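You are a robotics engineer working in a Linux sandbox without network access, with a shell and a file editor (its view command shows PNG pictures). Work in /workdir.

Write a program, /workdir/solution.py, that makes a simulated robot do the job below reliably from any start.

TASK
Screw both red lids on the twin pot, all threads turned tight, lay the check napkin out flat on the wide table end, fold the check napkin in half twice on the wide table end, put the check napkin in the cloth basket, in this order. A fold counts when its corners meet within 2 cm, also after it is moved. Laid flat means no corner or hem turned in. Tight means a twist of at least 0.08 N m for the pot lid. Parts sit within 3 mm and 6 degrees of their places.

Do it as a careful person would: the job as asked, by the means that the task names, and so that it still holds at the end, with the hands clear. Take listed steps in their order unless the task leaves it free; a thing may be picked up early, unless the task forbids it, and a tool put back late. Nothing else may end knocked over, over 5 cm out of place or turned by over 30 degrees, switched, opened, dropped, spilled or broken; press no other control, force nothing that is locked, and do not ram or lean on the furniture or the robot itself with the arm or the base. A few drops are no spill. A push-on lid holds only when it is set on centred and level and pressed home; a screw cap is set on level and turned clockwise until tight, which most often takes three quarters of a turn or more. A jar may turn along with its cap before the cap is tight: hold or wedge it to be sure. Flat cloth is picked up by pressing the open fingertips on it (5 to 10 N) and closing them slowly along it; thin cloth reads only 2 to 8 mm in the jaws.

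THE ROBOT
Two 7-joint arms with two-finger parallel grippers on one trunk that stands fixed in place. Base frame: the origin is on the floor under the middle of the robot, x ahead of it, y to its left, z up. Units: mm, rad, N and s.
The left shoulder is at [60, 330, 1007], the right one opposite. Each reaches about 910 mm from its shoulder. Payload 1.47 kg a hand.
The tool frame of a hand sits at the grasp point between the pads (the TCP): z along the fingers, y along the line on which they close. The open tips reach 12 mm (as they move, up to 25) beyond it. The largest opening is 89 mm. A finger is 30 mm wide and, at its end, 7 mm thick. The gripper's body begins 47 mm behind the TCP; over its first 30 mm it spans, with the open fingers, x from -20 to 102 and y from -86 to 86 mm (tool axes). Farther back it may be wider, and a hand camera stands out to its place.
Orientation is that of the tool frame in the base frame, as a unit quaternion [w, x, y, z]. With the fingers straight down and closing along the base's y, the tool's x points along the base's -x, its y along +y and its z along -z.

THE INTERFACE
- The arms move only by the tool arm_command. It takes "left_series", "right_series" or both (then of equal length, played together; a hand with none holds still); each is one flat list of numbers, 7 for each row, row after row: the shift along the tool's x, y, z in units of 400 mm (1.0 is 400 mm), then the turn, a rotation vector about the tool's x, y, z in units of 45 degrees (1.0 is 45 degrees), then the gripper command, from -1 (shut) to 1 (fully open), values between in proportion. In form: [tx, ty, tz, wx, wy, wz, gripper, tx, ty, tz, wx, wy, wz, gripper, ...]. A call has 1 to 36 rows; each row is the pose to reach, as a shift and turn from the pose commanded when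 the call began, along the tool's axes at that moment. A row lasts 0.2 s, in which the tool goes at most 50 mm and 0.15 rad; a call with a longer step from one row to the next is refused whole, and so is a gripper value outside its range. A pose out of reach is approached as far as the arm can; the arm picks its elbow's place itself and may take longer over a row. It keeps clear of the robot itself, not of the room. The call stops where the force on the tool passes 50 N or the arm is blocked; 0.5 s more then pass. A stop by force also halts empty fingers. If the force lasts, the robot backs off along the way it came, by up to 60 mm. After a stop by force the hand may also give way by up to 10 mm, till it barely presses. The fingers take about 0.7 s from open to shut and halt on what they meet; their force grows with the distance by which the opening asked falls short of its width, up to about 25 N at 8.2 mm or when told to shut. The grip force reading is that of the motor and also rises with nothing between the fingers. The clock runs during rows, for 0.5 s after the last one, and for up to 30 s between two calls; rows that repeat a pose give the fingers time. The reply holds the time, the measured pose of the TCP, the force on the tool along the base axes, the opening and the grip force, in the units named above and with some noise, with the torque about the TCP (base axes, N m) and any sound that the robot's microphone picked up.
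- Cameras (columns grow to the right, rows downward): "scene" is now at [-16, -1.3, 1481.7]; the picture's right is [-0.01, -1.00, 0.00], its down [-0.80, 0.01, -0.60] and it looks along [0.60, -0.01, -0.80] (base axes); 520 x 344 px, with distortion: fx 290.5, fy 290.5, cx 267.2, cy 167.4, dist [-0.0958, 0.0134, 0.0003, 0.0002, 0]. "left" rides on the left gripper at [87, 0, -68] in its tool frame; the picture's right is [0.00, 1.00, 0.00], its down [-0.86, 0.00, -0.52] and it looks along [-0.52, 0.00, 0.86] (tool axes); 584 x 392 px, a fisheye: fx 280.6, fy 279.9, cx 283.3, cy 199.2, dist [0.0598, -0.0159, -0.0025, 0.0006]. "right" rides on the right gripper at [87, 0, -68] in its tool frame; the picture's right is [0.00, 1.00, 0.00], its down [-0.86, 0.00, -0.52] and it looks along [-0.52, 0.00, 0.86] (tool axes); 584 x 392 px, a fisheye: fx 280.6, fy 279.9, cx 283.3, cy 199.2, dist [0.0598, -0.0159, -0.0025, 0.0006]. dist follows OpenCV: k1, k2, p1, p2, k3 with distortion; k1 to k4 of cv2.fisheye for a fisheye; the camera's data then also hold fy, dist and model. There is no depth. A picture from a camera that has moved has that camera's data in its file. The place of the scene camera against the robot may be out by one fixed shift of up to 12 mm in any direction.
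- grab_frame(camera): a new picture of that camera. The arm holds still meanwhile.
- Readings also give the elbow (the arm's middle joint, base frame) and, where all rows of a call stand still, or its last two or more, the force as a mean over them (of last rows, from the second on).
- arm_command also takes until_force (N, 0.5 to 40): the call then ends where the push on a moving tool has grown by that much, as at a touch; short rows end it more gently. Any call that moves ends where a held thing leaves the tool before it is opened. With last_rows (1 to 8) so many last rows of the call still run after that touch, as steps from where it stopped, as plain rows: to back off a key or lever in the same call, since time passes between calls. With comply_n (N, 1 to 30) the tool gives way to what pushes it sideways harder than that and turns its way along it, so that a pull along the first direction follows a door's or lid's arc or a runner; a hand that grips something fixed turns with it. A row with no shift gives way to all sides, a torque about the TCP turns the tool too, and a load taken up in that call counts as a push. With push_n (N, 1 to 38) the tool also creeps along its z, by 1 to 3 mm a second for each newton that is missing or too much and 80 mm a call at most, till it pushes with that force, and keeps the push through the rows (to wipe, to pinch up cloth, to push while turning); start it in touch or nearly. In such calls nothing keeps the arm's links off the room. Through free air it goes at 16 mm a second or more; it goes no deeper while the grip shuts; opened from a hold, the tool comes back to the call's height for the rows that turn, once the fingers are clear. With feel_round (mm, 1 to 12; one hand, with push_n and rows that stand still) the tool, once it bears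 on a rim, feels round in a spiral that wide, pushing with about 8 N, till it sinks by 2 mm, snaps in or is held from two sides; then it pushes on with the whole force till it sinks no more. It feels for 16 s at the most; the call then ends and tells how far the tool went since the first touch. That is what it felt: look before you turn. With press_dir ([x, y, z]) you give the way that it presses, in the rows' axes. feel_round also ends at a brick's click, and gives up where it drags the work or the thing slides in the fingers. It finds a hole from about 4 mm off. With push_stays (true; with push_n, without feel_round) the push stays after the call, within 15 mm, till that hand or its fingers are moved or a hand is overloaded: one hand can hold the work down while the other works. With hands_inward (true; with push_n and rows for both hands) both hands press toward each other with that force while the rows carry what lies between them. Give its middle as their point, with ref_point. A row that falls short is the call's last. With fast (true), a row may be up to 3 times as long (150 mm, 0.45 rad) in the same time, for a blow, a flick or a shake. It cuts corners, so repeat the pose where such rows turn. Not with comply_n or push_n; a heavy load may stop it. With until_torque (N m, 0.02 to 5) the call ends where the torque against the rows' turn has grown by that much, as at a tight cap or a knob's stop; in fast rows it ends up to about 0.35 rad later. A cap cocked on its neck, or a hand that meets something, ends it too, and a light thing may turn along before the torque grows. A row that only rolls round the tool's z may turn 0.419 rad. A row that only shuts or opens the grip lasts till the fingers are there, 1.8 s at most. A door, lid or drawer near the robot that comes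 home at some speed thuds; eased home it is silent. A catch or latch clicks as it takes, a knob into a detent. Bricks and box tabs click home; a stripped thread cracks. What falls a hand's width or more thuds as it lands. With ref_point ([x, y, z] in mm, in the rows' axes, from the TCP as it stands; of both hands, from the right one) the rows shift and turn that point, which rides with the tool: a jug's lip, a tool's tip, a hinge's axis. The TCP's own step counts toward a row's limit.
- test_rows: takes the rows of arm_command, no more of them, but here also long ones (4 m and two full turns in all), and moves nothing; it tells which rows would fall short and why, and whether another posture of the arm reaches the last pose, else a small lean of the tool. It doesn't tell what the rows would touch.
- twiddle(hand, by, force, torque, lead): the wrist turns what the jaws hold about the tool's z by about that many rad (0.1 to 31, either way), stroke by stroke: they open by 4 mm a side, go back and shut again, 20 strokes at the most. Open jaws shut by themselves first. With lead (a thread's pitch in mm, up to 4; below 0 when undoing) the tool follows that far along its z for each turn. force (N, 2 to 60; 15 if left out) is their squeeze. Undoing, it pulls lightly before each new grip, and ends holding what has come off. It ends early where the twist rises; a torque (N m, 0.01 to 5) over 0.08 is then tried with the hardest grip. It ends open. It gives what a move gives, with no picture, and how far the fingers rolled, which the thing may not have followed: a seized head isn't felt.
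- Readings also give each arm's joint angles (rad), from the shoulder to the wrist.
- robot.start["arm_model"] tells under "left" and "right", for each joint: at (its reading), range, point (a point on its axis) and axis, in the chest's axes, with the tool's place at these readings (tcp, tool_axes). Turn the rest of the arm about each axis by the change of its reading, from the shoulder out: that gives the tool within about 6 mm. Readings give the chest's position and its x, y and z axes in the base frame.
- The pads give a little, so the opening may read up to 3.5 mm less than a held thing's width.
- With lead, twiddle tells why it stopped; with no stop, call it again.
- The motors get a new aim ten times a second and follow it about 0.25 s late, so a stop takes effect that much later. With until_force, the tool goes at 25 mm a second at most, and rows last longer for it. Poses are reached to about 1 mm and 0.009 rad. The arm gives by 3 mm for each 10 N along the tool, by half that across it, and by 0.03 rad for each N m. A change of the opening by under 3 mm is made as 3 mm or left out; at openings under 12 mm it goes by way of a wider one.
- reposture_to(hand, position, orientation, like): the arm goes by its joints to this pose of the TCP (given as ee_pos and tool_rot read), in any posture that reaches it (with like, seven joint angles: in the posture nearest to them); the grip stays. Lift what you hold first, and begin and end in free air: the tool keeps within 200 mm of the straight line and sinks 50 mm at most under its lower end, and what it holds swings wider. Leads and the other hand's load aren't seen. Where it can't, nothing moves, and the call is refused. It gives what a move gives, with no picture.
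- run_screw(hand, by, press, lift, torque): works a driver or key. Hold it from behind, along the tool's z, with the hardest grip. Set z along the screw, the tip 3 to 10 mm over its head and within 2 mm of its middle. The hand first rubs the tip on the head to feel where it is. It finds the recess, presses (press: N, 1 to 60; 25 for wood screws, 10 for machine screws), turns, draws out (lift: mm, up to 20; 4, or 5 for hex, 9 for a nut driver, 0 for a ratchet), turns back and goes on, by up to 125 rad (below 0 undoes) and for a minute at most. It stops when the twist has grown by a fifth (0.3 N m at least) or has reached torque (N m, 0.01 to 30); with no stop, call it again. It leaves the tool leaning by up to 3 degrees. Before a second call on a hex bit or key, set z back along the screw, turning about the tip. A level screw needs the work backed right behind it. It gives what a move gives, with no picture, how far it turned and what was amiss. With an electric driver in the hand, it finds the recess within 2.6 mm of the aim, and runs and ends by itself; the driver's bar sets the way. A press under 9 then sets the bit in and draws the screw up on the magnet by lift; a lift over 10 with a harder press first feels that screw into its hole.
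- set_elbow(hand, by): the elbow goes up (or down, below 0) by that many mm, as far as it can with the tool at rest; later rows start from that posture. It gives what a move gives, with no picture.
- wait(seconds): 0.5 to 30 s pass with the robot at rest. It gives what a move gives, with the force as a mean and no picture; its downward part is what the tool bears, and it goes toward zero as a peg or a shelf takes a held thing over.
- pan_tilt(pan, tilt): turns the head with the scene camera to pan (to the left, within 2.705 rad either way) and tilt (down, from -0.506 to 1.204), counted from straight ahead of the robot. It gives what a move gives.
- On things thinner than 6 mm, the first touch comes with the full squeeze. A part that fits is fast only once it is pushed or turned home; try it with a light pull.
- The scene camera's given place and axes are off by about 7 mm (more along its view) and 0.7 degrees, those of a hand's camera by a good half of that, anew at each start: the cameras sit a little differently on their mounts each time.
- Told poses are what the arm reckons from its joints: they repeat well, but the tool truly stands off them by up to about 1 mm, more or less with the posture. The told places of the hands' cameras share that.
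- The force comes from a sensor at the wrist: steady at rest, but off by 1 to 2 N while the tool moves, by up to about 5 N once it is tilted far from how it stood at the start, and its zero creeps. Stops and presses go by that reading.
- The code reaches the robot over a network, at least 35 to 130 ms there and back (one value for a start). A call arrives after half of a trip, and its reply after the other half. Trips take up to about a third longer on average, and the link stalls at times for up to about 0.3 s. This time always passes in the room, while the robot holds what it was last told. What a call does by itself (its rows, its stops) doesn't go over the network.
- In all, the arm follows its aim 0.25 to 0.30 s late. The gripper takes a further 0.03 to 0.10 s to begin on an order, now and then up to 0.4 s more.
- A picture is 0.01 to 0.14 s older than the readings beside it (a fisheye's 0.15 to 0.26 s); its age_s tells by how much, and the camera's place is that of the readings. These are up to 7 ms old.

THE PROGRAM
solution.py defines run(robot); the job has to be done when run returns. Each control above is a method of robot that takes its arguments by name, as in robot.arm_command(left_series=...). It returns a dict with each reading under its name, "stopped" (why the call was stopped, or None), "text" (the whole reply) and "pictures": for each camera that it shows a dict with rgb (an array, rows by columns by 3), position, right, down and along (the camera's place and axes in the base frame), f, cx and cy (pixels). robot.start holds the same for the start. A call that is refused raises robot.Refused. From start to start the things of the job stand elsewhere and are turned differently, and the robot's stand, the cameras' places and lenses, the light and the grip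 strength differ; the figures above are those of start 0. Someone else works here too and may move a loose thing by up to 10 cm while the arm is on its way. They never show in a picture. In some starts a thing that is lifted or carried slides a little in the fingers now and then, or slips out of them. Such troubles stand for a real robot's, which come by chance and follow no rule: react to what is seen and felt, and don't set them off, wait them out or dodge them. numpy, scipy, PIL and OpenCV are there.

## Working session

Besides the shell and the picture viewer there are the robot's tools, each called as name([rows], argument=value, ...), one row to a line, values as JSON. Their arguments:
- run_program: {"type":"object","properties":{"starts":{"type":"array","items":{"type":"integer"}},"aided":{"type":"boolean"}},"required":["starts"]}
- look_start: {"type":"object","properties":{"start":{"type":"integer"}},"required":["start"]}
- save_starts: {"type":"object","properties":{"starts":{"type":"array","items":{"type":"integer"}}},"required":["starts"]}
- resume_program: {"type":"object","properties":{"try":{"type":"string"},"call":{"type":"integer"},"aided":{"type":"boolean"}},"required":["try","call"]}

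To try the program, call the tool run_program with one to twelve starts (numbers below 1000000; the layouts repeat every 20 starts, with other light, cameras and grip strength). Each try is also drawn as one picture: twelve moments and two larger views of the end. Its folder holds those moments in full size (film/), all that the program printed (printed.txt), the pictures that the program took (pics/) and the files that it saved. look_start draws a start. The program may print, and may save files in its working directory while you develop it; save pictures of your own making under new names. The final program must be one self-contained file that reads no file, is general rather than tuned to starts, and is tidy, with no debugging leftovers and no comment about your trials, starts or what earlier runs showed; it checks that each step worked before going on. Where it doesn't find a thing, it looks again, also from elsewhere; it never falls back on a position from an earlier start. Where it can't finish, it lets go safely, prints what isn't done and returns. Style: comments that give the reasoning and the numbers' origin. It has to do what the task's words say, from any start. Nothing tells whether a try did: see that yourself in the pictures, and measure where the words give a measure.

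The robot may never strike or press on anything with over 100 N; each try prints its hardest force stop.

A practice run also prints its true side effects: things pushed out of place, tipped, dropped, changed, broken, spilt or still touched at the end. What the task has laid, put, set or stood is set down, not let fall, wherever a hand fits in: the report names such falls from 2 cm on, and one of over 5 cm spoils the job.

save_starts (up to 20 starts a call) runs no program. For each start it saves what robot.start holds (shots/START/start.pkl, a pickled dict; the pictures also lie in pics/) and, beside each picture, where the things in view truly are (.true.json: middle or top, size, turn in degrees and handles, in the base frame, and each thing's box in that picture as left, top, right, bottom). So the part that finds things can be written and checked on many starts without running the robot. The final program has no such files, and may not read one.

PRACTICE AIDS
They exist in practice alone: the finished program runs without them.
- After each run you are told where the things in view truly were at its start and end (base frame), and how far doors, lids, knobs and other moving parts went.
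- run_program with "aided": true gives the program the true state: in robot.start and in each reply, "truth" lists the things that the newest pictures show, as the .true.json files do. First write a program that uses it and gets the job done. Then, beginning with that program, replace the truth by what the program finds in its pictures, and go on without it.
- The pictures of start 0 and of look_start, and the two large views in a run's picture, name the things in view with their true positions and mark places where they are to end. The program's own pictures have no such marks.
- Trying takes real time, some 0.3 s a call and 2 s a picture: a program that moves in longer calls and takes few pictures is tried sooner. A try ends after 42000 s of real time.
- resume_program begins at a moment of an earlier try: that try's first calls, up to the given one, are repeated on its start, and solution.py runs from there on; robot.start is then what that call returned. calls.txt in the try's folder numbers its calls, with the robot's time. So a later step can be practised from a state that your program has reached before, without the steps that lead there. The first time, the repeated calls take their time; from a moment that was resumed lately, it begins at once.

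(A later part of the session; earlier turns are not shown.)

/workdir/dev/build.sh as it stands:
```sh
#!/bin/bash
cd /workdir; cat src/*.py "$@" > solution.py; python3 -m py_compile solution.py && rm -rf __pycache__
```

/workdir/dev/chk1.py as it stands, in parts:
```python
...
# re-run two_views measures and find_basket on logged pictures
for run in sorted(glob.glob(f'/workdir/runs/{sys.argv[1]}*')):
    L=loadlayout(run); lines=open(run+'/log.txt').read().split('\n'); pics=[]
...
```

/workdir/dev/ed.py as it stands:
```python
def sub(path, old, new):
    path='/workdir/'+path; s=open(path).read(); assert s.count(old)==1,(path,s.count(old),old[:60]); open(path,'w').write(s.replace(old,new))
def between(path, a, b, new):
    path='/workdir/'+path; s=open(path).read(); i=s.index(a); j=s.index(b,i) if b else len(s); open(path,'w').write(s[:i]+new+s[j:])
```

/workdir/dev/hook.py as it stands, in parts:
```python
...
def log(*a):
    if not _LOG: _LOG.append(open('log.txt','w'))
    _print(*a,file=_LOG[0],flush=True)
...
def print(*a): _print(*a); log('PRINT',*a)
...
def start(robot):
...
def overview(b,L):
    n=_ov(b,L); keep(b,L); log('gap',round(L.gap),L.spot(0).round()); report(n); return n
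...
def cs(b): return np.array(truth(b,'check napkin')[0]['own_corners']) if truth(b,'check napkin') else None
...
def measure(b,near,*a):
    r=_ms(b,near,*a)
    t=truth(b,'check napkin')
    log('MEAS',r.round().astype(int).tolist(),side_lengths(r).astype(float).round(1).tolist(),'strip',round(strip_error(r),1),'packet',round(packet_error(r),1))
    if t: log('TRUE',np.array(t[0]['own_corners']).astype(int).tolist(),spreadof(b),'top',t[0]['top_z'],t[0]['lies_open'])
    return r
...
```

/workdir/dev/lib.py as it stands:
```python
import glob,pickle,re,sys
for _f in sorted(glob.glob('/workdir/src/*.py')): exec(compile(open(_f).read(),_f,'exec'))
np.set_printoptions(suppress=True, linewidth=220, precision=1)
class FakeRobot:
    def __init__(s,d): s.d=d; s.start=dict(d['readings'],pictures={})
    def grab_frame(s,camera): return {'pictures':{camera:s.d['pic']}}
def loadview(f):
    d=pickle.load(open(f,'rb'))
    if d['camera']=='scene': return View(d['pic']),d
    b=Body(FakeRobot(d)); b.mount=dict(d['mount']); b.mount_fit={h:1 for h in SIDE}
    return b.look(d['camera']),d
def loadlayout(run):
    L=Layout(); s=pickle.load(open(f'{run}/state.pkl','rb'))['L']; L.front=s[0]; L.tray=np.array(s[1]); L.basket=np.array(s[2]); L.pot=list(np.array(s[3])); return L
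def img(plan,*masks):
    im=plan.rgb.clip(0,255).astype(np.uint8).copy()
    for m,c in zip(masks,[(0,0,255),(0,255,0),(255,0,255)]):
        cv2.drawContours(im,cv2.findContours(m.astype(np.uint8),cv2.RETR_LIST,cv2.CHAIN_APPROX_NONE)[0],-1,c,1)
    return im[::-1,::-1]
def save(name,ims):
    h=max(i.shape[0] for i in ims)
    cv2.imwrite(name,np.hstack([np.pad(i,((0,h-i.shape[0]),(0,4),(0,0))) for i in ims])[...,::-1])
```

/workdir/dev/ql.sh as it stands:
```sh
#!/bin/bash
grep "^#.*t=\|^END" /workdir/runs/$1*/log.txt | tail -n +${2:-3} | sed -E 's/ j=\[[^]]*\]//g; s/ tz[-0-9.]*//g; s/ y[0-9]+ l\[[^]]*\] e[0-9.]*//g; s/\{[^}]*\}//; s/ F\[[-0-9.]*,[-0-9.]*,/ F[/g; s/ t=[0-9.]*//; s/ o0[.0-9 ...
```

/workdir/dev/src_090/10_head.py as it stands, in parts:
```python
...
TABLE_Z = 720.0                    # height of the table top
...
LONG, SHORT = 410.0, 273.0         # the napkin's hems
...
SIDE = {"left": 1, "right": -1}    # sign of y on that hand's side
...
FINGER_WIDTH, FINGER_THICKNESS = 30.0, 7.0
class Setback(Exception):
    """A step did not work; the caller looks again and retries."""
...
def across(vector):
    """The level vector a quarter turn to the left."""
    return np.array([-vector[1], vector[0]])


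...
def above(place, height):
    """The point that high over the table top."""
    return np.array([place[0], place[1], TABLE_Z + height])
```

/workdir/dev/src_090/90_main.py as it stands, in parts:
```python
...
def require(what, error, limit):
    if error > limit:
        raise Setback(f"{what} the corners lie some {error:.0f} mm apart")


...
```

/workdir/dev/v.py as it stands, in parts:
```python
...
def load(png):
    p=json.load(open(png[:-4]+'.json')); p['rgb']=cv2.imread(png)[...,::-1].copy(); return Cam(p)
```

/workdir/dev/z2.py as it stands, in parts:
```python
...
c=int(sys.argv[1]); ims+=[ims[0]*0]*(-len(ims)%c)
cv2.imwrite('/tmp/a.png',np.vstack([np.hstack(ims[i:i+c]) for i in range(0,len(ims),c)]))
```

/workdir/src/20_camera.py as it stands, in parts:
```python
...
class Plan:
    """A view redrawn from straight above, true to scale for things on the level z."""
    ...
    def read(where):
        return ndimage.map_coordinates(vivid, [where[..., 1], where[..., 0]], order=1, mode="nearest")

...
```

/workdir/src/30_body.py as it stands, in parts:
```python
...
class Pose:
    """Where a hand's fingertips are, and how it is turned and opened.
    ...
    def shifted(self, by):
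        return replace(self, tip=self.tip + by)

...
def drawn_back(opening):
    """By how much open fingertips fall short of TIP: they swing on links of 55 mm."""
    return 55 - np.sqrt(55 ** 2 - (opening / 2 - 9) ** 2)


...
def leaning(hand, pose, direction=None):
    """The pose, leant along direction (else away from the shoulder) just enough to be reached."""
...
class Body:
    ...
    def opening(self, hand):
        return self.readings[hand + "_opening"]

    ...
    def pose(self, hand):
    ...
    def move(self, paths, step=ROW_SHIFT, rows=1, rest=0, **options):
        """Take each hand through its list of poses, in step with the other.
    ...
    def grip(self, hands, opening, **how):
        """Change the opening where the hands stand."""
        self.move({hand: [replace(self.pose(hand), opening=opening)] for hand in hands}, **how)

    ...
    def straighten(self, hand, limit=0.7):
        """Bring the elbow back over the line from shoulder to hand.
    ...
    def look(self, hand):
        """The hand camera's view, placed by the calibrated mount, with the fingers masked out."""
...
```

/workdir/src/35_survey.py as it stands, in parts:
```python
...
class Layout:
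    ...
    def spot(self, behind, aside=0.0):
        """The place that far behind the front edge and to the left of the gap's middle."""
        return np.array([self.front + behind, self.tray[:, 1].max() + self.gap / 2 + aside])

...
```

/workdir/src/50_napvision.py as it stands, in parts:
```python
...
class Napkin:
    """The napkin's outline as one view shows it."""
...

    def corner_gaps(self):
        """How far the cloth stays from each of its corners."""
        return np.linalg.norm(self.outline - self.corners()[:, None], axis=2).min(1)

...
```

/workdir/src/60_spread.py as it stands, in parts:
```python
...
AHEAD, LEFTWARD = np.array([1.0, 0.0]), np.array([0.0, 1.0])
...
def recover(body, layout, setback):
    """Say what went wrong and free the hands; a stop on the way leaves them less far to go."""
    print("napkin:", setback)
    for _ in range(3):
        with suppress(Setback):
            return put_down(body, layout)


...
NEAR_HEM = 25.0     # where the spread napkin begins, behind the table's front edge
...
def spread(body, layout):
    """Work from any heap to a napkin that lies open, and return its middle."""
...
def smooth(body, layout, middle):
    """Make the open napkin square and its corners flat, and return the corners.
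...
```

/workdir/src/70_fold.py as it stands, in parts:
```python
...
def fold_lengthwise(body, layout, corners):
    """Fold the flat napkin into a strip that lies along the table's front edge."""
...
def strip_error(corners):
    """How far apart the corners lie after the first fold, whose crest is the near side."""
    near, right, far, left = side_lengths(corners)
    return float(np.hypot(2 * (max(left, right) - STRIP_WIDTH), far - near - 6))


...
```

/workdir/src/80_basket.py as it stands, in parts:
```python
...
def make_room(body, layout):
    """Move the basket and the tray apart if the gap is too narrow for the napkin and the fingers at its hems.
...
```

```bash
cd /workdir
python3 - <<'P'
exec(open('/workdir/dev/ed.py').read())
sub('src/50_napvision.py','''    def corner_gaps(self):''','''    def to_edge(self, place, outward):
        """How far outward from a place the outline runs."""
        offsets = self.outline - place
        beside = offsets[np.abs(offsets @ across(outward)) < FINGER_WIDTH / 2] @ outward
        return float(np.median(np.clip(beside[beside > beside.max(initial=0) - 5], -30, 30)))

    def corner_gaps(self):''')
P
python3 - <<'P'
exec(open('/workdir/dev/lib.py').read())
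for run in sorted(glob.glob('runs/090*')):
    lines=open(run+'/log.txt').read().split('\n'); out=[]
    for i,l in enumerate(lines):
        if l.startswith('MIDDLE'):
            m=re.match(r'#(\d+) pic (\w+)',lines[i-1]); v,d=loadview(f'{run}/v{int(m[1]):03d}_{m[2]}.pkl')
            p=np.array(eval(re.search(r'\[.*\]',l)[0])); n=Napkin(Plan(v,p,90,TABLE_Z+2))
            o=AHEAD if v.place[0]>p[0] else -AHEAD
            off=n.outline-p; b=off[np.abs(off@across(o))<12]@o
            out.append((m[2][0],int(o[0]),np.percentile(b[np.abs(b)<40],[10,50,90]).round(1).tolist()))
    print(run[-2:],out)
P
```

```text
80 [('l', 1, [7.0, 7.0, 7.0]), ('r', -1, [16.0, 17.0, 17.0])]
81 [('r', 1, [8.0, 9.0, 9.0]), ('l', -1, [9.0, 10.0, 11.8]), ('r', 1, [8.0, 8.0, 9.0]), ('l', -1, [17.0, 17.0, 18.0])]
82 [('l', 1, [7.0, 7.0, 7.0]), ('r', -1, [17.0, 17.0, 18.0])]
83 [('l', 1, [8.0, 8.0, 8.0]), ('r', -1, [17.0, 17.0, 17.8])]
86 [('l', 1, [7.0, 7.0, 7.0]), ('r', -1, [15.0, 16.0, 16.0]), ('l', 1, [7.0, 7.0, 7.0]), ('r', -1, [9.0, 9.0, 9.0])]
87 [('l', 1, [10.0, 10.0, 10.0]), ('r', -1, [18.0, 18.0, 18.0])]
89 [('l', 1, [7.0, 7.0, 7.0]), ('r', -1, [17.0, 18.0, 18.0]), ('l', 1, [8.0, 8.0, 8.0]), ('r', -1, [14.0, 15.0, 16.0])]
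91 []
92 [('l', 1, [9.0, 9.0, 9.0]), ('r', -1, [12.0, 13.0, 13.0])]
93 [('l', 1, [6.0, 8.0, 8.0]), ('r', -1, [17.0, 17.0, 17.0]), ('l', 1, [4.0, 4.0, 5.0]), ('r', -1, [7.0, 7.0, 8.0])]
96 [('l', 1, [8.0, 8.0, 8.0]), ('r', -1, [17.0, 18.0, 18.0]), ('l', 1, [8.0, 8.0, 9.0]), ('r', -1, [16.0, 16.0, 17.0])]
99 [('l', 1, [8.0, 8.0, 9.0]), ('r', -1, [7.0, 7.0, 7.8])]
```

```bash
cd /workdir; python3 - <<'P'
exec(open('/workdir/dev/ed.py').read())
between('src/50_napvision.py','    def to_edge(','    def corner_gaps','''    def to_edge(self, place, outward):
        """How far outward from a place near it the outline runs."""
        ahead, aside = np.array([outward, across(outward)]) @ (self.outline - place).T
        ahead = ahead[(np.abs(aside) < 12) & (np.abs(ahead) < 45)]
        if not len(ahead):
            raise Setback("the napkin's edge isn't where it was")
        return float(np.median(ahead))

''')
P
cat > dev/q16.py <<'P'
VARIANTS=[('E',19,32,13,15),('A',26,32,13,15),('B',40,32,13,15),('C',19,38,13,15),('D',19,32,22,15)]
def run(robot):
    b,L=start(robot)
    try:
        overview(b,L); make_room(b,L)
        for _ in range(2):
            try:
                fold_lengthwise(b,L,smooth(b,L,spread(b,L)))
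                c=measure(b,L.spot(NEAR_HEM+SHORT/4)); require('fold 1',strip_error(c),15); break
            except Setback as e: recover(b,L,e)
        else: return
        nl,nr,fr,fl=c; far,near='left','right'; first=int(abs(nl[1]*7+fr[0]*3))%5
        for i,k in enumerate((2,1,0,-1,-2)):
            name,IN,OP,FORCE,LEAN=VARIANTS[(first+i)%5]
            o=cs(b); right=o[np.argsort(o[:,1])[:2]]; y=right[:,1].min()+13.8*(15+5*k)
            if i==0: hx,cx=(np.interp(y,[p[1],q[1]],[p[0],q[0]]) for p,q in ((fr,fl),(nr,nl)))
            grips={h:Pose(above((x,y),15*np.sin(np.radians(l))),180+t,l*AHEAD,OP) for h,x,t,l in ((far,hx+12-IN,0,LEAN),(near,cx+15,180,LEAN+7))}
            if i==0:
                b.move({h:[leaning(h,p.shifted([0,150*SIDE[h],130]))] for h,p in grips.items()})
                for h in SIDE: b.straighten(h,0.2)
                b.move({h:[leaning(h,p.shifted([0,0,100]))] for h,p in grips.items()})
            b.move({h:[leaning(h,p.shifted([0,0,45]))] for h,p in grips.items()},rest=2)
            for h,p in grips.items():
                s=1 if h==far else -1
                e=Napkin(Plan(b.look(h),p.tip,90)).to_edge(p.tip[:2],s*AHEAD)
                if h==far: hx=p.tip[0]+e; grips[h]=p.shifted([e-(IN-12),0,0])
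                else: cx=p.tip[0]-e; grips[h]=p.shifted([15-e,0,0])
            b.move({h:[p.shifted([0,0,6-drawn_back(OP)])] for h,p in grips.items()},step=8,rest=1)
            o0=cs(b); p0=b.pose(far).tip
            level={h:replace(p,tip=np.array([*p.tip[:2],b.pose(h).tip[2]])) for h,p in grips.items()}
            b.move({h:[replace(p,opening=w) for w in [OP]*5+list(np.linspace(OP,0,int(OP/4)))] for h,p in level.items()},push_n=FORCE)
            r0=b.opening(far); p1=b.pose(far).tip
            b.move({h:[b.pose(h).shifted([0,0,3+0.8*FORCE])] for h in SIDE},rows=3)
            b.move({h:[b.pose(h).shifted([0,0,12])] for h in SIDE},rows=2)
            b.look(far); o1=cs(b); idx=np.argsort(o0[:,1])[:2]; idx=idx[np.argsort(o0[idx,2])]
            log('SAMPLE',name,k,r0,b.opening(far),b.opening(near),'phase',(o0[idx,1]+13.8*(15+5*k)-p0[1]).round(1).tolist(),'gath',(o1-o0)[idx,:2].astype(int).tolist(),'slide',(p1-p0)[:2].round(1).tolist())
            b.move({h:[b.pose(h).shifted([0,0,-12])] for h in SIDE},rows=2)
            b.grip(SIDE,30); b.look(far)
            b.move({h:[b.pose(h).shifted([0,0,40])] for h in SIDE},step=15)
    except Setback as e: print(e)
P
dev/build.sh dev/hook.py dev/q16.py
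```

```text
(no output)
```

run_program(starts=[100,102,103,104,105,107,108,109,110,111,113,114], aided=true)

```text
start 100: the program ran to its end; ended at 312 s after 153 calls; force stops 0; side effects: none; picture: runs/093_start100/film.png
truly, at the start (base frame, mm): twin pot middle [601.0, -282.0, 759.0], turned -98.0 degrees; pot lid middle [504.0, -222.0, 731.0], turned -98.0 degrees; pot lid middle [491.0, -311.0, 731.0], turned -98.0 degrees; check napkin middle [581.0, 20.0, 739.0], its own corners [[518.0, 74.0, 724.0], [560.0, -60.0, 731.0], [533.0, -91.0, 738.0], [625.0, 94.0, 721.0]], 30% lying open; wide table end top [565.0, 0.0, 720.0], turned 90.0 degrees; cloth basket top [538.0, 342.0, 724.0], turned -94.0 degrees; pot tray middle [547.0, -274.0, 726.0], turned -98.0 degrees; cloth basket middle [538.0, 342.0, 737.0], turned -94.0 degrees
truly, at the end (base frame, mm): twin pot middle [612.0, -293.0, 759.0], turned -90.0 degrees; pot lid middle [507.0, -248.0, 731.0], turned -90.0 degrees; pot lid middle [507.0, -338.0, 731.0], turned -90.0 degrees; check napkin middle [501.0, 56.0, 724.0], its own corners [[570.0, 236.0, 721.0], [565.0, -123.0, 721.0], [570.0, -114.0, 724.0], [561.0, 222.0, 723.0]], 44% lying open; wide table end top [565.0, 0.0, 720.0], turned 90.0 degrees; cloth basket top [542.0, 378.0, 724.0], turned -92.0 degrees; pot tray middle [557.0, -293.0, 726.0], turned -90.0 degrees; square plate middle [930.0, -101.0, 738.0], turned 90.0 degrees; wide bowl middle [912.0, 123.0, 761.0], turned 90.0 degrees; cloth basket middle [542.0, 378.0, 737.0], turned -92.0 degrees

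start 102: the program ran to its end; ended at 476 s after 192 calls; force stops 0; side effects: none; picture: runs/093_start102/film.png
truly, at the start (base frame, mm): twin pot middle [538.0, -239.0, 759.0], turned -95.0 degrees; pot lid middle [438.0, -185.0, 731.0], turned -95.0 degrees; pot lid middle [429.0, -274.0, 731.0], turned -95.0 degrees; check napkin middle [531.0, 70.0, 739.0], its own corners [[468.0, 124.0, 724.0], [510.0, -10.0, 731.0], [483.0, -41.0, 738.0], [575.0, 144.0, 721.0]], 30% lying open; wide table end top [515.0, 50.0, 720.0], turned 90.0 degrees; cloth basket top [478.0, 393.0, 724.0], turned -101.0 degrees; cloth basket middle [478.0, 393.0, 737.0], turned -101.0 degrees; pot tray middle [483.0, -234.0, 726.0], turned -95.0 degrees
truly, at the end (base frame, mm): twin pot middle [552.0, -254.0, 759.0], turned -85.0 degrees; pot lid middle [444.0, -218.0, 731.0], turned -85.0 degrees; pot lid middle [451.0, -308.0, 731.0], turned -85.0 degrees; check napkin middle [437.0, 85.0, 724.0], its own corners [[498.0, 263.0, 724.0], [491.0, -75.0, 724.0], [479.0, -95.0, 721.0], [490.0, 251.0, 720.0]], 42% lying open; wide table end top [515.0, 50.0, 720.0], turned 90.0 degrees; cloth basket top [484.0, 432.0, 724.0], turned -100.0 degrees; pot tray middle [497.0, -259.0, 726.0], turned -85.0 degrees; square plate middle [880.0, -51.0, 738.0], turned 90.0 degrees; wide bowl middle [862.0, 173.0, 761.0], turned 90.0 degrees; peanut roll middle [921.0, -4.0, 729.0], turned 123.0 degrees; peanut roll middle [930.0, 3.0, 729.0], turned 123.0 degrees

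start 103: the program ran to its end; ended at 338 s after 153 calls; force stops 0; side effects: cover cloth is still touched; picture: runs/093_start103/film.png
truly, at the start (base frame, mm): twin pot middle [687.0, -292.0, 759.0], turned -94.0 degrees; pot lid middle [586.0, -240.0, 731.0], turned -94.0 degrees; pot lid middle [579.0, -330.0, 731.0], turned -94.0 degrees; check napkin middle [681.0, 21.0, 739.0], its own corners [[618.0, 74.0, 724.0], [660.0, -60.0, 731.0], [633.0, -90.0, 738.0], [725.0, 94.0, 721.0]], 30% lying open; wide table end top [665.0, 0.0, 720.0], turned 90.0 degrees; cloth basket top [609.0, 397.0, 724.0], turned -94.0 degrees; dish cloth middle [581.0, -601.0, 723.0], its own corners [[644.0, -657.0, 721.0], [645.0, -650.0, 723.0], [642.0, -650.0, 724.0], [639.0, -655.0, 725.0]], 27% lying open; cloth basket middle [609.0, 397.0, 737.0], turned -94.0 degrees; food container middle [760.0, -590.0, 746.0], turned 94.0 degrees
truly, at the end (base frame, mm): twin pot middle [687.0, -292.0, 759.0], turned -94.0 degrees; pot lid middle [586.0, -240.0, 731.0], turned -94.0 degrees; pot lid middle [579.0, -330.0, 731.0], turned -94.0 degrees; check napkin middle [594.0, 62.0, 723.0], its own corners [[664.0, 245.0, 721.0], [640.0, -121.0, 721.0], [646.0, -120.0, 721.0], [666.0, 236.0, 721.0]], 45% lying open; wide table end top [665.0, 0.0, 720.0], turned 90.0 degrees; cloth basket top [609.0, 397.0, 724.0], turned -94.0 degrees; pot tray middle [632.0, -288.0, 726.0], turned -94.0 degrees; wide bowl middle [1012.0, 124.0, 761.0], turned 90.0 degrees; cloth basket middle [609.0, 397.0, 737.0], turned -94.0 degrees; square plate middle [1030.0, -101.0, 738.0], turned 90.0 degrees; pastry wrapper middle [1048.0, 138.0, 730.0], its own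 corners [[1067.0, 119.0, 740.0], [1058.0, 161.0, 747.0], [1031.0, 157.0, 724.0], [1031.0, 113.0, 724.0]], 93% lying open
stopped in row 11 (right hand): the held thing left the tool; the commanded pose is now the measured one

start 104: the program ran to its end; ended at 254 s after 96 calls; force stops 0; side effects: none; picture: runs/093_start104/film.png
truly, at the start (base frame, mm): twin pot middle [580.0, -205.0, 759.0], turned -86.0 degrees; pot lid middle [472.0, -168.0, 731.0], turned -86.0 degrees; pot lid middle [479.0, -258.0, 731.0], turned -86.0 degrees; check napkin middle [581.0, 120.0, 739.0], its own corners [[518.0, 174.0, 724.0], [560.0, 40.0, 731.0], [533.0, 9.0, 738.0], [625.0, 194.0, 721.0]], 30% lying open; wide table end top [565.0, 100.0, 720.0], turned 90.0 degrees; cloth basket top [519.0, 438.0, 724.0], turned -85.0 degrees; pot tray middle [525.0, -209.0, 726.0], turned -86.0 degrees; cloth basket middle [519.0, 438.0, 737.0], turned -85.0 degrees
truly, at the end (base frame, mm): twin pot middle [580.0, -210.0, 759.0], turned -86.0 degrees; pot lid middle [472.0, -173.0, 731.0], turned -86.0 degrees; pot lid middle [479.0, -263.0, 731.0], turned -86.0 degrees; check napkin middle [476.0, 121.0, 721.0], its own corners [[546.0, 329.0, 722.0], [535.0, -85.0, 721.0], [536.0, -89.0, 722.0], [544.0, 318.0, 724.0]], 52% lying open; wide table end top [565.0, 100.0, 720.0], turned 90.0 degrees; cloth basket top [515.0, 476.0, 724.0], turned -87.0 degrees; cloth basket middle [515.0, 476.0, 737.0], turned -87.0 degrees; pastry brush middle [695.0, 640.0, 726.0], turned -94.0 degrees; wide bowl middle [912.0, 223.0, 761.0], turned 90.0 degrees; ribbed bowl middle [920.0, 379.0, 761.0], turned 90.0 degrees; pastry wrapper middle [948.0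, 238.0, 730.0], its own corners [[967.0, 218.0, 740.0], [958.0, 261.0, 747.0], [931.0, 257.0, 724.0], [931.0, 212.0, 724.0]], 93% lying open; pot tray middle [525.0, -215.0, 726.0], turned -86.0 degrees
stopped in row 4 (left hand): the arm was blocked (arm near the other arm); the commanded pose is now the measured one

start 105: the program ran to its end; ended at 336 s after 151 calls; force stops 0; side effects: none; picture: runs/093_start105/film.png
truly, at the start (base frame, mm): twin pot middle [594.0, -239.0, 759.0], turned -90.0 degrees; pot lid middle [489.0, -194.0, 731.0], turned -90.0 degrees; pot lid middle [489.0, -284.0, 731.0], turned -90.0 degrees; check napkin middle [581.0, 70.0, 739.0], its own corners [[518.0, 124.0, 724.0], [560.0, -10.0, 731.0], [533.0, -41.0, 738.0], [625.0, 144.0, 721.0]], 30% lying open; wide table end top [565.0, 50.0, 720.0], turned 90.0 degrees; cloth basket top [500.0, 425.0, 724.0], turned -94.0 degrees; cloth basket middle [500.0, 425.0, 737.0], turned -94.0 degrees; pot tray middle [539.0, -239.0, 726.0], turned -90.0 degrees
truly, at the end (base frame, mm): twin pot middle [594.0, -239.0, 759.0], turned -90.0 degrees; pot lid middle [489.0, -194.0, 731.0], turned -90.0 degrees; pot lid middle [489.0, -284.0, 731.0], turned -90.0 degrees; check napkin middle [493.0, 122.0, 724.0], its own corners [[582.0, 291.0, 721.0], [532.0, -58.0, 721.0], [535.0, -46.0, 725.0], [580.0, 282.0, 727.0]], 43% lying open; wide table end top [565.0, 50.0, 720.0], turned 90.0 degrees; cloth basket top [503.0, 448.0, 724.0], turned -92.0 degrees; pot tray middle [539.0, -239.0, 726.0], turned -90.0 degrees; square plate middle [930.0, -51.0, 738.0], turned 90.0 degrees; wide bowl middle [912.0, 173.0, 761.0], turned 90.0 degrees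; cloth basket middle [503.0, 448.0, 737.0], turned -92.0 degrees; peanut roll middle [971.0, -4.0, 729.0], turned 123.0 degrees

start 107: the program ran to its end; ended at 454 s after 207 calls; force stops 0; side effects: none; picture: runs/093_start107/film.png
truly, at the start (base frame, mm): twin pot middle [690.0, -310.0, 759.0], turned -90.0 degrees; pot lid middle [585.0, -265.0, 731.0], turned -90.0 degrees; pot lid middle [585.0, -355.0, 731.0], turned -90.0 degrees; check napkin middle [681.0, 21.0, 739.0], its own corners [[618.0, 74.0, 724.0], [660.0, -60.0, 731.0], [633.0, -90.0, 738.0], [725.0, 94.0, 721.0]], 30% lying open; wide table end top [665.0, 0.0, 720.0], turned 90.0 degrees; cloth basket top [643.0, 409.0, 724.0], turned -89.0 degrees; dish cloth middle [581.0, -601.0, 723.0], its own corners [[644.0, -657.0, 721.0], [645.0, -650.0, 723.0], [642.0, -650.0, 724.0], [639.0, -655.0, 725.0]], 27% lying open; food container middle [760.0, -590.0, 746.0], turned 94.0 degrees
truly, at the end (base frame, mm): twin pot middle [690.0, -310.0, 759.0], turned -90.0 degrees; pot lid middle [585.0, -265.0, 731.0], turned -90.0 degrees; pot lid middle [585.0, -355.0, 731.0], turned -90.0 degrees; check napkin middle [593.0, 49.0, 723.0], its own corners [[655.0, 238.0, 721.0], [633.0, -142.0, 721.0], [645.0, -136.0, 726.0], [650.0, 236.0, 722.0]], 45% lying open; wide table end top [665.0, 0.0, 720.0], turned 90.0 degrees; pot tray middle [635.0, -310.0, 726.0], turned -90.0 degrees; square plate middle [1030.0, -101.0, 738.0], turned 90.0 degrees; wide bowl middle [1012.0, 124.0, 761.0], turned 90.0 degrees

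start 108: the program ran to its end; ended at 311 s after 141 calls; force stops 0; side effects: none; picture: runs/093_start108/film.png
truly, at the start (base frame, mm): twin pot middle [583.0, -296.0, 759.0], turned -85.0 degrees; pot lid middle [474.0, -259.0, 731.0], turned -85.0 degrees; pot lid middle [481.0, -349.0, 731.0], turned -85.0 degrees; check napkin middle [581.0, 20.0, 739.0], its own corners [[518.0, 74.0, 724.0], [560.0, -60.0, 731.0], [533.0, -91.0, 738.0], [625.0, 94.0, 721.0]], 30% lying open; wide table end top [565.0, 0.0, 720.0], turned 90.0 degrees; cloth basket top [515.0, 438.0, 724.0], turned -93.0 degrees; dish cloth middle [481.0, -601.0, 723.0], its own corners [[544.0, -657.0, 721.0], [545.0, -650.0, 723.0], [542.0, -650.0, 724.0], [539.0, -655.0, 725.0]], 27% lying open; cloth basket middle [515.0, 438.0, 737.0], turned -93.0 degrees; food container middle [660.0, -590.0, 746.0], turned 94.0 degrees
truly, at the end (base frame, mm): twin pot middle [583.0, -296.0, 759.0], turned -85.0 degrees; pot lid middle [474.0, -259.0, 731.0], turned -85.0 degrees; pot lid middle [481.0, -349.0, 731.0], turned -85.0 degrees; check napkin middle [486.0, 85.0, 724.0], its own corners [[559.0, 260.0, 721.0], [532.0, -84.0, 721.0], [533.0, -87.0, 725.0], [562.0, 231.0, 725.0]], 41% lying open; wide table end top [565.0, 0.0, 720.0], turned 90.0 degrees; cloth basket top [515.0, 438.0, 724.0], turned -93.0 degrees; pot tray middle [528.0, -300.0, 726.0], turned -85.0 degrees; wide bowl middle [912.0, 124.0, 761.0], turned 90.0 degrees; square plate middle [930.0, -101.0, 738.0], turned 90.0 degrees; peanut roll middle [971.0, -54.0, 729.0], turned 123.0 degrees

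start 109: the program ran to its end; ended at 281 s after 114 calls; force stops 0; side effects: cover cloth is still touched; picture: runs/093_start109/film.png
truly, at the start (base frame, mm): twin pot middle [683.0, -279.0, 759.0], turned -107.0 degrees; pot lid middle [595.0, -206.0, 731.0], turned -107.0 degrees; pot lid middle [569.0, -292.0, 731.0], turned -107.0 degrees; check napkin middle [681.0, 71.0, 739.0], its own corners [[618.0, 124.0, 724.0], [660.0, -10.0, 731.0], [633.0, -40.0, 738.0], [725.0, 144.0, 721.0]], 30% lying open; wide table end top [665.0, 50.0, 720.0], turned 90.0 degrees; cloth basket top [616.0, 481.0, 724.0], turned -97.0 degrees; pot tray middle [630.0, -263.0, 726.0], turned -107.0 degrees
truly, at the end (base frame, mm): twin pot middle [683.0, -279.0, 759.0], turned -107.0 degrees; pot lid middle [595.0, -206.0, 731.0], turned -107.0 degrees; pot lid middle [569.0, -292.0, 731.0], turned -107.0 degrees; check napkin middle [596.0, 137.0, 723.0], its own corners [[676.0, 319.0, 721.0], [634.0, -54.0, 721.0], [632.0, -58.0, 722.0], [672.0, 303.0, 723.0]], 45% lying open; wide table end top [665.0, 50.0, 720.0], turned 90.0 degrees; cloth basket top [616.0, 481.0, 724.0], turned -97.0 degrees; cloth basket middle [616.0, 481.0, 737.0], turned -97.0 degrees; wide bowl middle [1012.0, 174.0, 761.0], turned 90.0 degrees; pot tray middle [630.0, -263.0, 726.0], turned -107.0 degrees; ribbed bowl middle [1020.0, 329.0, 761.0], turned 90.0 degrees; square plate middle [1030.0, -51.0, 738.0], turned 90.0 degrees
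stopped in row 3 (right hand): the held thing left the tool; the commanded pose is now the measured one

start 110: the program ran to its end; ended at 221 s after 87 calls; force stops 0; side effects: cover cloth is still touched; picture: runs/093_start110/film.png
truly, at the start (base frame, mm): twin pot middle [587.0, -313.0, 759.0], turned -79.0 degrees; pot lid middle [475.0, -290.0, 731.0], turned -79.0 degrees; pot lid middle [493.0, -378.0, 731.0], turned -79.0 degrees; check napkin middle [581.0, 20.0, 739.0], its own corners [[518.0, 74.0, 724.0], [560.0, -60.0, 731.0], [533.0, -91.0, 738.0], [625.0, 94.0, 721.0]], 30% lying open; wide table end top [565.0, 0.0, 720.0], turned 90.0 degrees; cloth basket top [530.0, 392.0, 724.0], turned -89.0 degrees; pot tray middle [533.0, -324.0, 726.0], turned -79.0 degrees; cloth basket middle [530.0, 392.0, 737.0], turned -89.0 degrees
truly, at the end (base frame, mm): twin pot middle [587.0, -313.0, 759.0], turned -79.0 degrees; check napkin middle [483.0, 37.0, 722.0], its own corners [[554.0, 236.0, 722.0], [544.0, -168.0, 721.0], [544.0, -171.0, 722.0], [552.0, 225.0, 722.0]], 50% lying open; wide table end top [565.0, 0.0, 720.0], turned 90.0 degrees; cloth basket top [530.0, 392.0, 724.0], turned -89.0 degrees; cloth basket middle [530.0, 392.0, 737.0], turned -89.0 degrees; wide bowl middle [912.0, 124.0, 761.0], turned 90.0 degrees; pastry brush middle [695.0, 540.0, 726.0], turned -94.0 degrees; ribbed bowl middle [920.0, 279.0, 761.0], turned 90.0 degrees; pastry wrapper middle [948.0, 138.0, 730.0], its own corners [[967.0, 118.0, 740.0], [958.0, 161.0, 747.0], [931.0, 157.0, 724.0], [931.0, 113.0, 724.0]], 93% lying open
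stopped in row 8 (right hand): the held thing left the tool; the commanded pose is now the measured one

start 111: the program ran to its end; ended at 274 s after 98 calls; force stops 0; side effects: cover cloth is still touched; picture: runs/093_start111/film.png
truly, at the start (base frame, mm): twin pot middle [638.0, -282.0, 759.0], turned -86.0 degrees; pot lid middle [531.0, -244.0, 731.0], turned -86.0 degrees; pot lid middle [536.0, -334.0, 731.0], turned -86.0 degrees; check napkin middle [631.0, 20.0, 739.0], its own corners [[568.0, 74.0, 724.0], [610.0, -60.0, 731.0], [583.0, -90.0, 738.0], [675.0, 94.0, 721.0]], 30% lying open; wide table end top [615.0, 0.0, 720.0], turned 90.0 degrees; cloth basket top [590.0, 350.0, 724.0], turned -92.0 degrees; dish cloth middle [531.0, -601.0, 723.0], its own corners [[594.0, -657.0, 721.0], [595.0, -650.0, 723.0], [592.0, -650.0, 724.0], [589.0, -655.0, 725.0]], 27% lying open; cloth basket middle [590.0, 350.0, 737.0], turned -92.0 degrees; food container middle [710.0, -590.0, 746.0], turned 94.0 degrees
truly, at the end (base frame, mm): twin pot middle [639.0, -298.0, 759.0], turned -86.0 degrees; check napkin middle [532.0, 52.0, 722.0], its own corners [[610.0, 227.0, 721.0], [583.0, -150.0, 721.0], [584.0, -152.0, 721.0], [600.0, 209.0, 734.0]], 47% lying open; wide table end top [615.0, 0.0, 720.0], turned 90.0 degrees; cloth basket top [593.0, 386.0, 724.0], turned -90.0 degrees; cloth basket middle [593.0, 386.0, 737.0], turned -90.0 degrees; wide bowl middle [962.0, 124.0, 761.0], turned 90.0 degrees; pastry brush middle [745.0, 540.0, 726.0], turned -94.0 degrees; ribbed bowl middle [970.0, 279.0, 761.0], turned 90.0 degrees; pastry wrapper middle [983.0, 111.0, 731.0], its own corners [[1010.0, 92.0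, 742.0], [996.0, 135.0, 729.0], [955.0, 127.0, 728.0], [966.0, 89.0, 730.0]], 100% lying open; pastry wrapper middle [998.0, 138.0, 730.0], its own corners [[1017.0, 119.0, 740.0], [1008.0, 161.0, 747.0], [981.0, 157.0, 724.0], [981.0, 113.0, 724.0]], 93% lying open
stopped in row 3 (right hand): the held thing left the tool; the commanded pose is now the measured one

start 113: the program ran to its end; ended at 322 s after 150 calls; force stops 0; side effects: none; picture: runs/093_start113/film.png
truly, at the start (base frame, mm): twin pot middle [536.0, -323.0, 759.0], turned -87.0 degrees; pot lid middle [429.0, -284.0, 731.0], turned -87.0 degrees; pot lid middle [434.0, -374.0, 731.0], turned -87.0 degrees; check napkin middle [531.0, 20.0, 739.0], its own corners [[468.0, 74.0, 724.0], [510.0, -60.0, 731.0], [483.0, -91.0, 738.0], [575.0, 94.0, 721.0]], 30% lying open; wide table end top [515.0, 0.0, 720.0], turned 90.0 degrees; cloth basket top [476.0, 331.0, 724.0], turned -88.0 degrees; dish cloth middle [431.0, -601.0, 723.0], its own corners [[494.0, -657.0, 721.0], [495.0, -650.0, 723.0], [492.0, -650.0, 724.0], [489.0, -655.0, 725.0]], 27% lying open; food container middle [610.0, -590.0, 746.0], turned 94.0 degrees; cloth basket middle [476.0, 331.0, 737.0], turned -88.0 degrees
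truly, at the end (base frame, mm): twin pot middle [536.0, -323.0, 759.0], turned -87.0 degrees; pot lid middle [429.0, -284.0, 731.0], turned -87.0 degrees; pot lid middle [434.0, -374.0, 731.0], turned -87.0 degrees; check napkin middle [437.0, 37.0, 724.0], its own corners [[502.0, 214.0, 721.0], [491.0, -135.0, 721.0], [498.0, -123.0, 726.0], [502.0, 209.0, 723.0]], 42% lying open; wide table end top [515.0, 0.0, 720.0], turned 90.0 degrees; cloth basket top [473.0, 362.0, 724.0], turned -89.0 degrees; pot tray middle [481.0, -326.0, 726.0], turned -87.0 degrees; square plate middle [880.0, -101.0, 738.0], turned 90.0 degrees; wide bowl middle [862.0, 124.0, 761.0], turned 90.0 degrees; cloth basket middle [473.0, 362.0, 737.0], turned -89.0 degrees

start 114: the program ran to its end; ended at 280 s after 130 calls; force stops 0; side effects: cover cloth is still touched; picture: runs/093_start114/film.png
truly, at the start (base frame, mm): twin pot middle [640.0, -285.0, 759.0], turned -87.0 degrees; pot lid middle [533.0, -245.0, 731.0], turned -87.0 degrees; pot lid middle [537.0, -335.0, 731.0], turned -87.0 degrees; check napkin middle [631.0, 20.0, 739.0], its own corners [[568.0, 74.0, 724.0], [610.0, -60.0, 731.0], [583.0, -91.0, 738.0], [675.0, 94.0, 721.0]], 30% lying open; wide table end top [615.0, 0.0, 720.0], turned 90.0 degrees; cloth basket top [589.0, 376.0, 724.0], turned -87.0 degrees; pot tray middle [585.0, -287.0, 726.0], turned -87.0 degrees; cloth basket middle [589.0, 376.0, 737.0], turned -87.0 degrees
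truly, at the end (base frame, mm): twin pot middle [640.0, -285.0, 759.0], turned -87.0 degrees; pot lid middle [533.0, -245.0, 731.0], turned -87.0 degrees; pot lid middle [537.0, -335.0, 731.0], turned -87.0 degrees; check napkin middle [544.0, 77.0, 723.0], its own corners [[620.0, 252.0, 721.0], [581.0, -109.0, 721.0], [593.0, -105.0, 722.0], [617.0, 241.0, 728.0]], 43% lying open; wide table end top [615.0, 0.0, 720.0], turned 90.0 degrees; cloth basket top [586.0, 400.0, 724.0], turned -89.0 degrees; pot tray middle [585.0, -287.0, 726.0], turned -87.0 degrees; cloth basket middle [586.0, 400.0, 737.0], turned -89.0 degrees; wide bowl middle [962.0, 123.0, 761.0], turned 90.0 degrees; square plate middle [980.0, -101.0, 738.0], turned 90.0 degrees
the arm fell short
```

```bash
cd /workdir; grep SAMPLE runs/093*/log.txt | sed 's/runs.093_start//; s/.log.txt:SAMPLE//; s/, /,/g' | sort -k2,2 -k1,1; grep -B2 "^PRINT" runs/093*/log.txt | cut -c1-420 | sed 's/runs.093_start//; s/.log.txt//' | sed 's/ tz[-0-9.]*//g'
```

```text
100 A 1 3.6 3.1 4.1 phase [0.2,4.2] gath [[7,17],[7,17]] slide [4.9,-2.1]
102 A 2 3.9 3.7 3.2 phase [0.1,0.1] gath [[-4,14],[-4,14]] slide [5.6,0.5]
103 A 1 2.6 1.9 1.9 phase [0.2,0.2] gath [[4,15],[5,17]] slide [7.8,-4.8]
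105 A 0 4.0 2.0 2.0 phase [0.3,-0.7] gath [[3,17],[3,17]] slide [5.4,-1.7]
107 A 2 5.9 1.9 6.7 phase [-0.4,0.6] gath [[4,15],[8,18]] slide [7.3,-1.7]
108 A 1 3.2 3.2 2.8 phase [4.3,0.3] gath [[-7,16],[-7,16]] slide [5.6,-0.3]
113 A 2 4.9 2.1 2.8 phase [-0.8,1.2] gath [[-2,19],[-2,19]] slide [4.6,-2.3]
114 A 0 2.0 2.0 2.4 phase [-0.2,0.8] gath [[-2,12],[0,16]] slide [6.8,-2.3]
100 B 0 3.6 3.6 3.1 phase [0.4,4.4] gath [[-1,13],[0,13]] slide [7.1,-1.4]
102 B 1 4.4 3.7 1.6 phase [0.3,0.3] gath [[-5,11],[-4,13]] slide [4.3,-1.3]
103 B 0 4.5 1.9 0.3 phase [0.2,2.2] gath [[2,15],[2,15]] slide [8.5,-0.6]
105 B -1 4.0 3.5 2.0 phase [1.1,0.1] gath [[0,13],[0,14]] slide [6.9,-1.3]
107 B 1 4.8 1.5 1.9 phase [1.3,5.3] gath [[-3,14],[-4,15]] slide [7.4,0.9]
108 B 0 3.6 3.6 0.0 phase [3.3,-0.7] gath [[-4,12],[-4,13]] slide [6.1,-3.0]
113 B 1 3.8 2.4 3.1 phase [0.8,2.8] gath [[2,17],[3,18]] slide [5.2,0.4]
100 C -1 6.5 2.4 1.9 phase [-0.3,4.7] gath [[18,25],[17,22]] slide [5.9,-3.8]
102 C 0 2.1 1.6 3.2 phase [0.2,2.2] gath [[-1,11],[1,16]] slide [6.0,-0.6]
105 C -2 9.5 9.2 6.5 phase [0.9,-0.1] gath [[-5,7],[-1,20]] slide [5.5,-2.4]
107 C 0 5.9 1.9 1.9 phase [0.6,4.6] gath [[-5,10],[-5,10]] slide [6.5,-3.8]
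108 C -1 2.8 1.6 2.0 phase [3.0,0.0] gath [[5,18],[7,23]] slide [6.5,-5.7]
113 C 0 4.9 2.1 2.1 phase [-0.4,2.6] gath [[-3,12],[-4,12]] slide [4.2,-2.8]
100 D -2 1.9 1.9 2.9 phase [-0.0,2.0] gath [[3,7],[-4,-7]] slide [8.7,-3.9]
102 D -1 3.2 3.2 2.1 phase [0.7,7.7] gath [[0,17],[3,20]] slide [6.8,-3.4]
105 D 2 7.2 2.0 0.0 phase [0.7,-0.3] gath [[-9,13],[-9,13]] slide [9.0,-3.0]
107 D -1 7.0 3.3 2.2 phase [-0.1,3.9] gath [[8,14],[12,19]] slide [9.6,-4.6]
108 D -2 3.2 3.2 2.8 phase [3.7,-0.3] gath [[6,20],[8,21]] slide [9.3,-6.0]
109 D 2 2.8 2.8 3.1 phase [-0.3,4.7] gath [[0,19],[0,19]] slide [10.3,-1.7]
113 D -1 2.8 2.4 2.8 phase [-0.5,2.5] gath [[2,13],[12,25]] slide [5.9,-6.4]
114 D 2 6.5 2.0 3.7 phase [0.3,4.3] gath [[8,22],[0,17]] slide [11.4,-3.3]
100 E 2 3.6 1.7 0.5 phase [-0.1,5.9] gath [[3,20],[3,18]] slide [7.0,-3.8]
102 E -2 2.1 2.1 2.3 phase [-0.0,9.0] gath [[-8,0],[-2,13]] slide [3.6,-2.5]
103 E 2 1.9 1.9 1.9 phase [-0.2,-0.2] gath [[-10,12],[-9,12]] slide [5.8,-2.8]
105 E 1 7.5 2.8 0.0 phase [1.5,0.5] gath [[1,13],[0,13]] slide [6.6,-2.1]
107 E -2 6.3 2.2 2.2 phase [0.6,7.6] gath [[-2,10],[1,12]] slide [6.6,-2.5]
108 E 2 3.6 2.0 1.6 phase [3.3,-0.7] gath [[-1,18],[-1,18]] slide [5.3,-2.3]
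109 E 1 3.9 2.5 0.0 phase [0.2,5.2] gath [[4,15],[5,15]] slide [7.6,-1.6]
113 E -2 3.8 3.8 2.8 phase [0.6,13.6] gath [[3,23],[3,21]] slide [2.8,-1.9]
114 E 1 5.1 4.4 3.1 phase [0.4,1.4] gath [[-11,9],[-9,9]] slide [4.4,-2.2]
103-#152 t=333.5 L[642.7,6.0,8.6] y180 l[15,0] e0.6 op38.1 F[-0.2,-0.1,0.2] j=[0.1,0.9,0.5,1.6,-0.8,0.7,1.1] R[520.4,5.9,10.2] y360 l[22,0] e0.7 op38.4 F[1.0,0.3,0.1] j=[0.5,0.5,0.1,2.1,-0.9,0.4,-1.7]     | [[665,242,721],[634,-132,721],[641,-130,721],[667,233,721]] top743 o0.45
103-#153 t=337.5 L[650.1,4.4,5.7] y180 l[15,0] e7.7 op12.8 F[-0.5,0.3,1.9] j=[0.1,0.9,0.5,1.5,-0.8,0.7,1.1] R[528.8,6.2,5.1] y360 l[22,0] e9.4 op13.4 F[1.0,0.1,0.8] j=[0.5,0.6,0.1,2.0,-0.9,0.4,-1.7]  {'push_n': 13} stopped in row 11 (right hand): the held thing left the tool; the commanded pose is now the measured one  | [[664,245,721],[640,-121,721],[646,-120,721],[666,236,721]] t
103:PRINT stopped in row 11 (right hand): the held thing left the tool; the commanded pose is now the measured one
--
104-#95 t=250.8 reposture right [0.538, 0.318, 0.471, 2.012, -0.712, 0.745, -1.662] [0.991, 0.281, -0.019, 2.032, -0.513, 0.672, -1.791] 
104-#96 t=253.6 L[538,316,116] y180 l[15,0] e61.4 op33.6 F[-1.0,0.3,0.9] j=[-1.2,0.1,1.2,2.4,-0.2,0.4,0.2] R[421,196,114] y360 l[22,0] e60.4 op31.2 F[-1.2,-1.1,-1.7] j=[1.0,0.6,0.0,1.7,-0.5,0.8,-1.7]   stopped in row 4 (left hand): the arm was blocked (arm near the other arm); the commanded pose is now the measured one ['left hand out of reach, approached as far as the arm can: ro
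104:PRINT stopped in row 4 (left hand): the arm was blocked (arm near the other arm); the commanded pose is now the measured one
--
109-#113 t=279.9 L[653.0,133.1,3.6] y180 l[16,0] e10.0 op3.6 F[-1.2,3.4,13.9] j=[-0.3,0.8,0.7,1.8,-1.1,0.6,1.0] R[540.4,135.8,5.3] y360 l[22,1] e10.4 op0.0 F[-1.2,-3.6,13.9] j=[0.8,0.8,0.1,1.6,-0.7,0.5,-1.8]  {'push_n': 13}   | [[676,319,721],[634,-53,721],[632,-57,722],[672,303,723]] top739 o0.44
109-#114 t=281.4 L[649.0,134.2,7.1] y180 l[15,0] e10.8 op3.6 F[0.8,0.4,0.0] j=[-0.3,0.8,0.7,1.8,-1.0,0.6,1.0] R[538.2,134.1,7.5] y360 l[22,0] e11.5 op0.0 F[0.4,-0.5,0.1] j=[0.8,0.8,0.1,1.6,-0.7,0.6,-1.8]   stopped in row 3 (right hand): the held thing left the tool; the commanded pose is now the measured one  | [[676,319,721],[634,-54,721],[632,-58,722],[672,303,723]] top744 o0.45
109:PRINT stopped in row 3 (right hand): the held thing left the tool; the commanded pose is now the measured one
--
110-#86 t=218.3 L[540.8,169.2,8.7] y180 l[15,1] e0.4 op37.5 F[-0.1,-0.1,0.3] j=[-0.1,0.4,0.4,2.3,-0.9,0.3,1.0] R[421.2,168.2,10.4] y360 l[22,0] e0.9 op37.5 F[-0.4,-0.1,0.1] j=[1.1,0.7,-0.1,1.8,-0.6,0.5,-1.6]     | [[545,242,722],[542,-173,721],[542,-176,722],[544,231,723]] top729 o0.52
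110-#87 t=220.8 L[546.8,169.8,5.4] y180 l[15,0] e6.9 op28.1 F[-0.6,0.2,2.1] j=[-0.1,0.5,0.4,2.3,-0.9,0.3,1.0] R[425.9,170.9,4.8] y360 l[22,0] e7.7 op25.7 F[-0.7,0.1,0.6] j=[1.1,0.7,-0.1,1.8,-0.6,0.5,-1.6]  {'push_n': 13} stopped in row 8 (right hand): the held thing left the tool; the commanded pose is now the measured one  | [[554,236,722],[544,-168,721],[544,-171,722],[552,225,7
110:PRINT stopped in row 8 (right hand): the held thing left the tool; the commanded pose is now the measured one
--
111-#97 t=271.8 L[604.3,173.1,5.0] y180 l[16,0] e11.9 op6.1 F[-2.4,1.8,23.5] j=[-0.2,0.6,0.5,2.1,-0.9,0.4,1.0] R[488.6,179.2,6.2] y360 l[23,1] e15.6 op0.0 F[-0.6,-2.5,22.1] j=[1.0,0.8,-0.1,1.6,-0.5,0.5,-1.8]  {'push_n': 22}   | [[613,228,721],[580,-154,721],[580,-157,722],[605,218,729]] top733 o0.48
111-#98 t=273.6 L[598.9,174.6,11.1] y180 l[15,0] e15.6 op1.9 F[0.3,-0.9,0.5] j=[-0.2,0.6,0.5,2.1,-0.9,0.4,0.9] R[484.2,174.2,7.2] y360 l[22,0] e20.6 op0.0 F[-0.2,0.5,-0.9] j=[1.0,0.8,-0.1,1.6,-0.5,0.6,-1.8]   stopped in row 3 (right hand): the held thing left the tool; the commanded pose is now the measured one  | [[610,227,721],[583,-150,721],[584,-152,721],[600,209,734]] top738 
111:PRINT stopped in row 3 (right hand): the held thing left the tool; the commanded pose is now the measured one
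--
114-#129 t=278.7 L[586.8,14.6,4.7] y180 l[14,-2] e12.1 op6.8 F[15.0,0.9,17.5] j=[0.0,0.8,0.6,1.8,-0.9,0.6,1.2] R[489.3,20.2,6.3] y360 l[23,1] e6.2 op0.7 F[-16.8,-3.1,7.7] j=[0.8,0.5,-0.1,2.1,-0.9,0.3,-1.6]  {'push_n': 13}   | [[620,252,721],[576,-112,721],[587,-109,722],[617,241,728]] top741 o0.44
114-#130 t=279.9 L[583.8,17.6,6.2] y180 l[14,-1] e12.6 op4.8 F[16.6,-1.1,3.3] j=[0.0,0.8,0.6,1.8,-0.9,0.6,1.2] R[486.2,20.3,8.8] y360 l[22,0] e11.3 op0.7 F[-16.3,0.7,-3.0] j=[0.7,0.5,-0.0,2.1,-0.8,0.3,-1.7]   the arm fell short ['right hand out of reach, approached as far as the arm can: row 3 (row 3: the arm would meet the other arm; short by 4.0 mm and 0.0 rad)'] | [[620,252,721]
114:PRINT the arm fell short
```

```bash
cd /workdir; cat > dev/z3.py <<'P'
exec(open('/workdir/dev/lib.py').read())
# z3.py RUN VARIANTS: lifted / opened crops for each SAMPLE
rows=[]
for d in sorted(glob.glob(f'/workdir/runs/{sys.argv[1]}*')):
    L=open(d+'/log.txt').read().split('\n')
    for i,l in enumerate(L):
        if l.startswith('SAMPLE') and l.split()[1] in sys.argv[2]:
            ns=[re.match(r'#(\d+) pic left',x) for x in L[i-1:i+5]]; ns=[m[1] for m in ns if m][:2]; ims=[]
            for n in ns:
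                p=pickle.load(open(f'{d}/v{int(n):03d}_left.pkl','rb')); im=p['pic']['rgb'][185:300,200:370,::-1][::-1,::-1]
                ims.append(cv2.resize((255*(im/255.)**0.7).astype(np.uint8),None,fx=1.25,fy=1.25,interpolation=cv2.INTER_CUBIC))
            im=np.vstack(ims); cv2.putText(im,d[-3:]+' '+' '.join(l.split()[1:6]),(3,12),0,0.42,(255,255,0)); rows.append((l.split()[1],im))
ims=[r[1] for r in sorted(rows,key=lambda r:r[0])]; c=int(sys.argv[3]); ims+=[ims[0]*0]*(-len(ims)%c)
cv2.imwrite('/tmp/a.png',np.vstack([np.hstack(ims[i:i+c]) for i in range(0,len(ims),c)]))
P
python3 dev/z3.py 093 ABE 8
```

```text
(no output)
```

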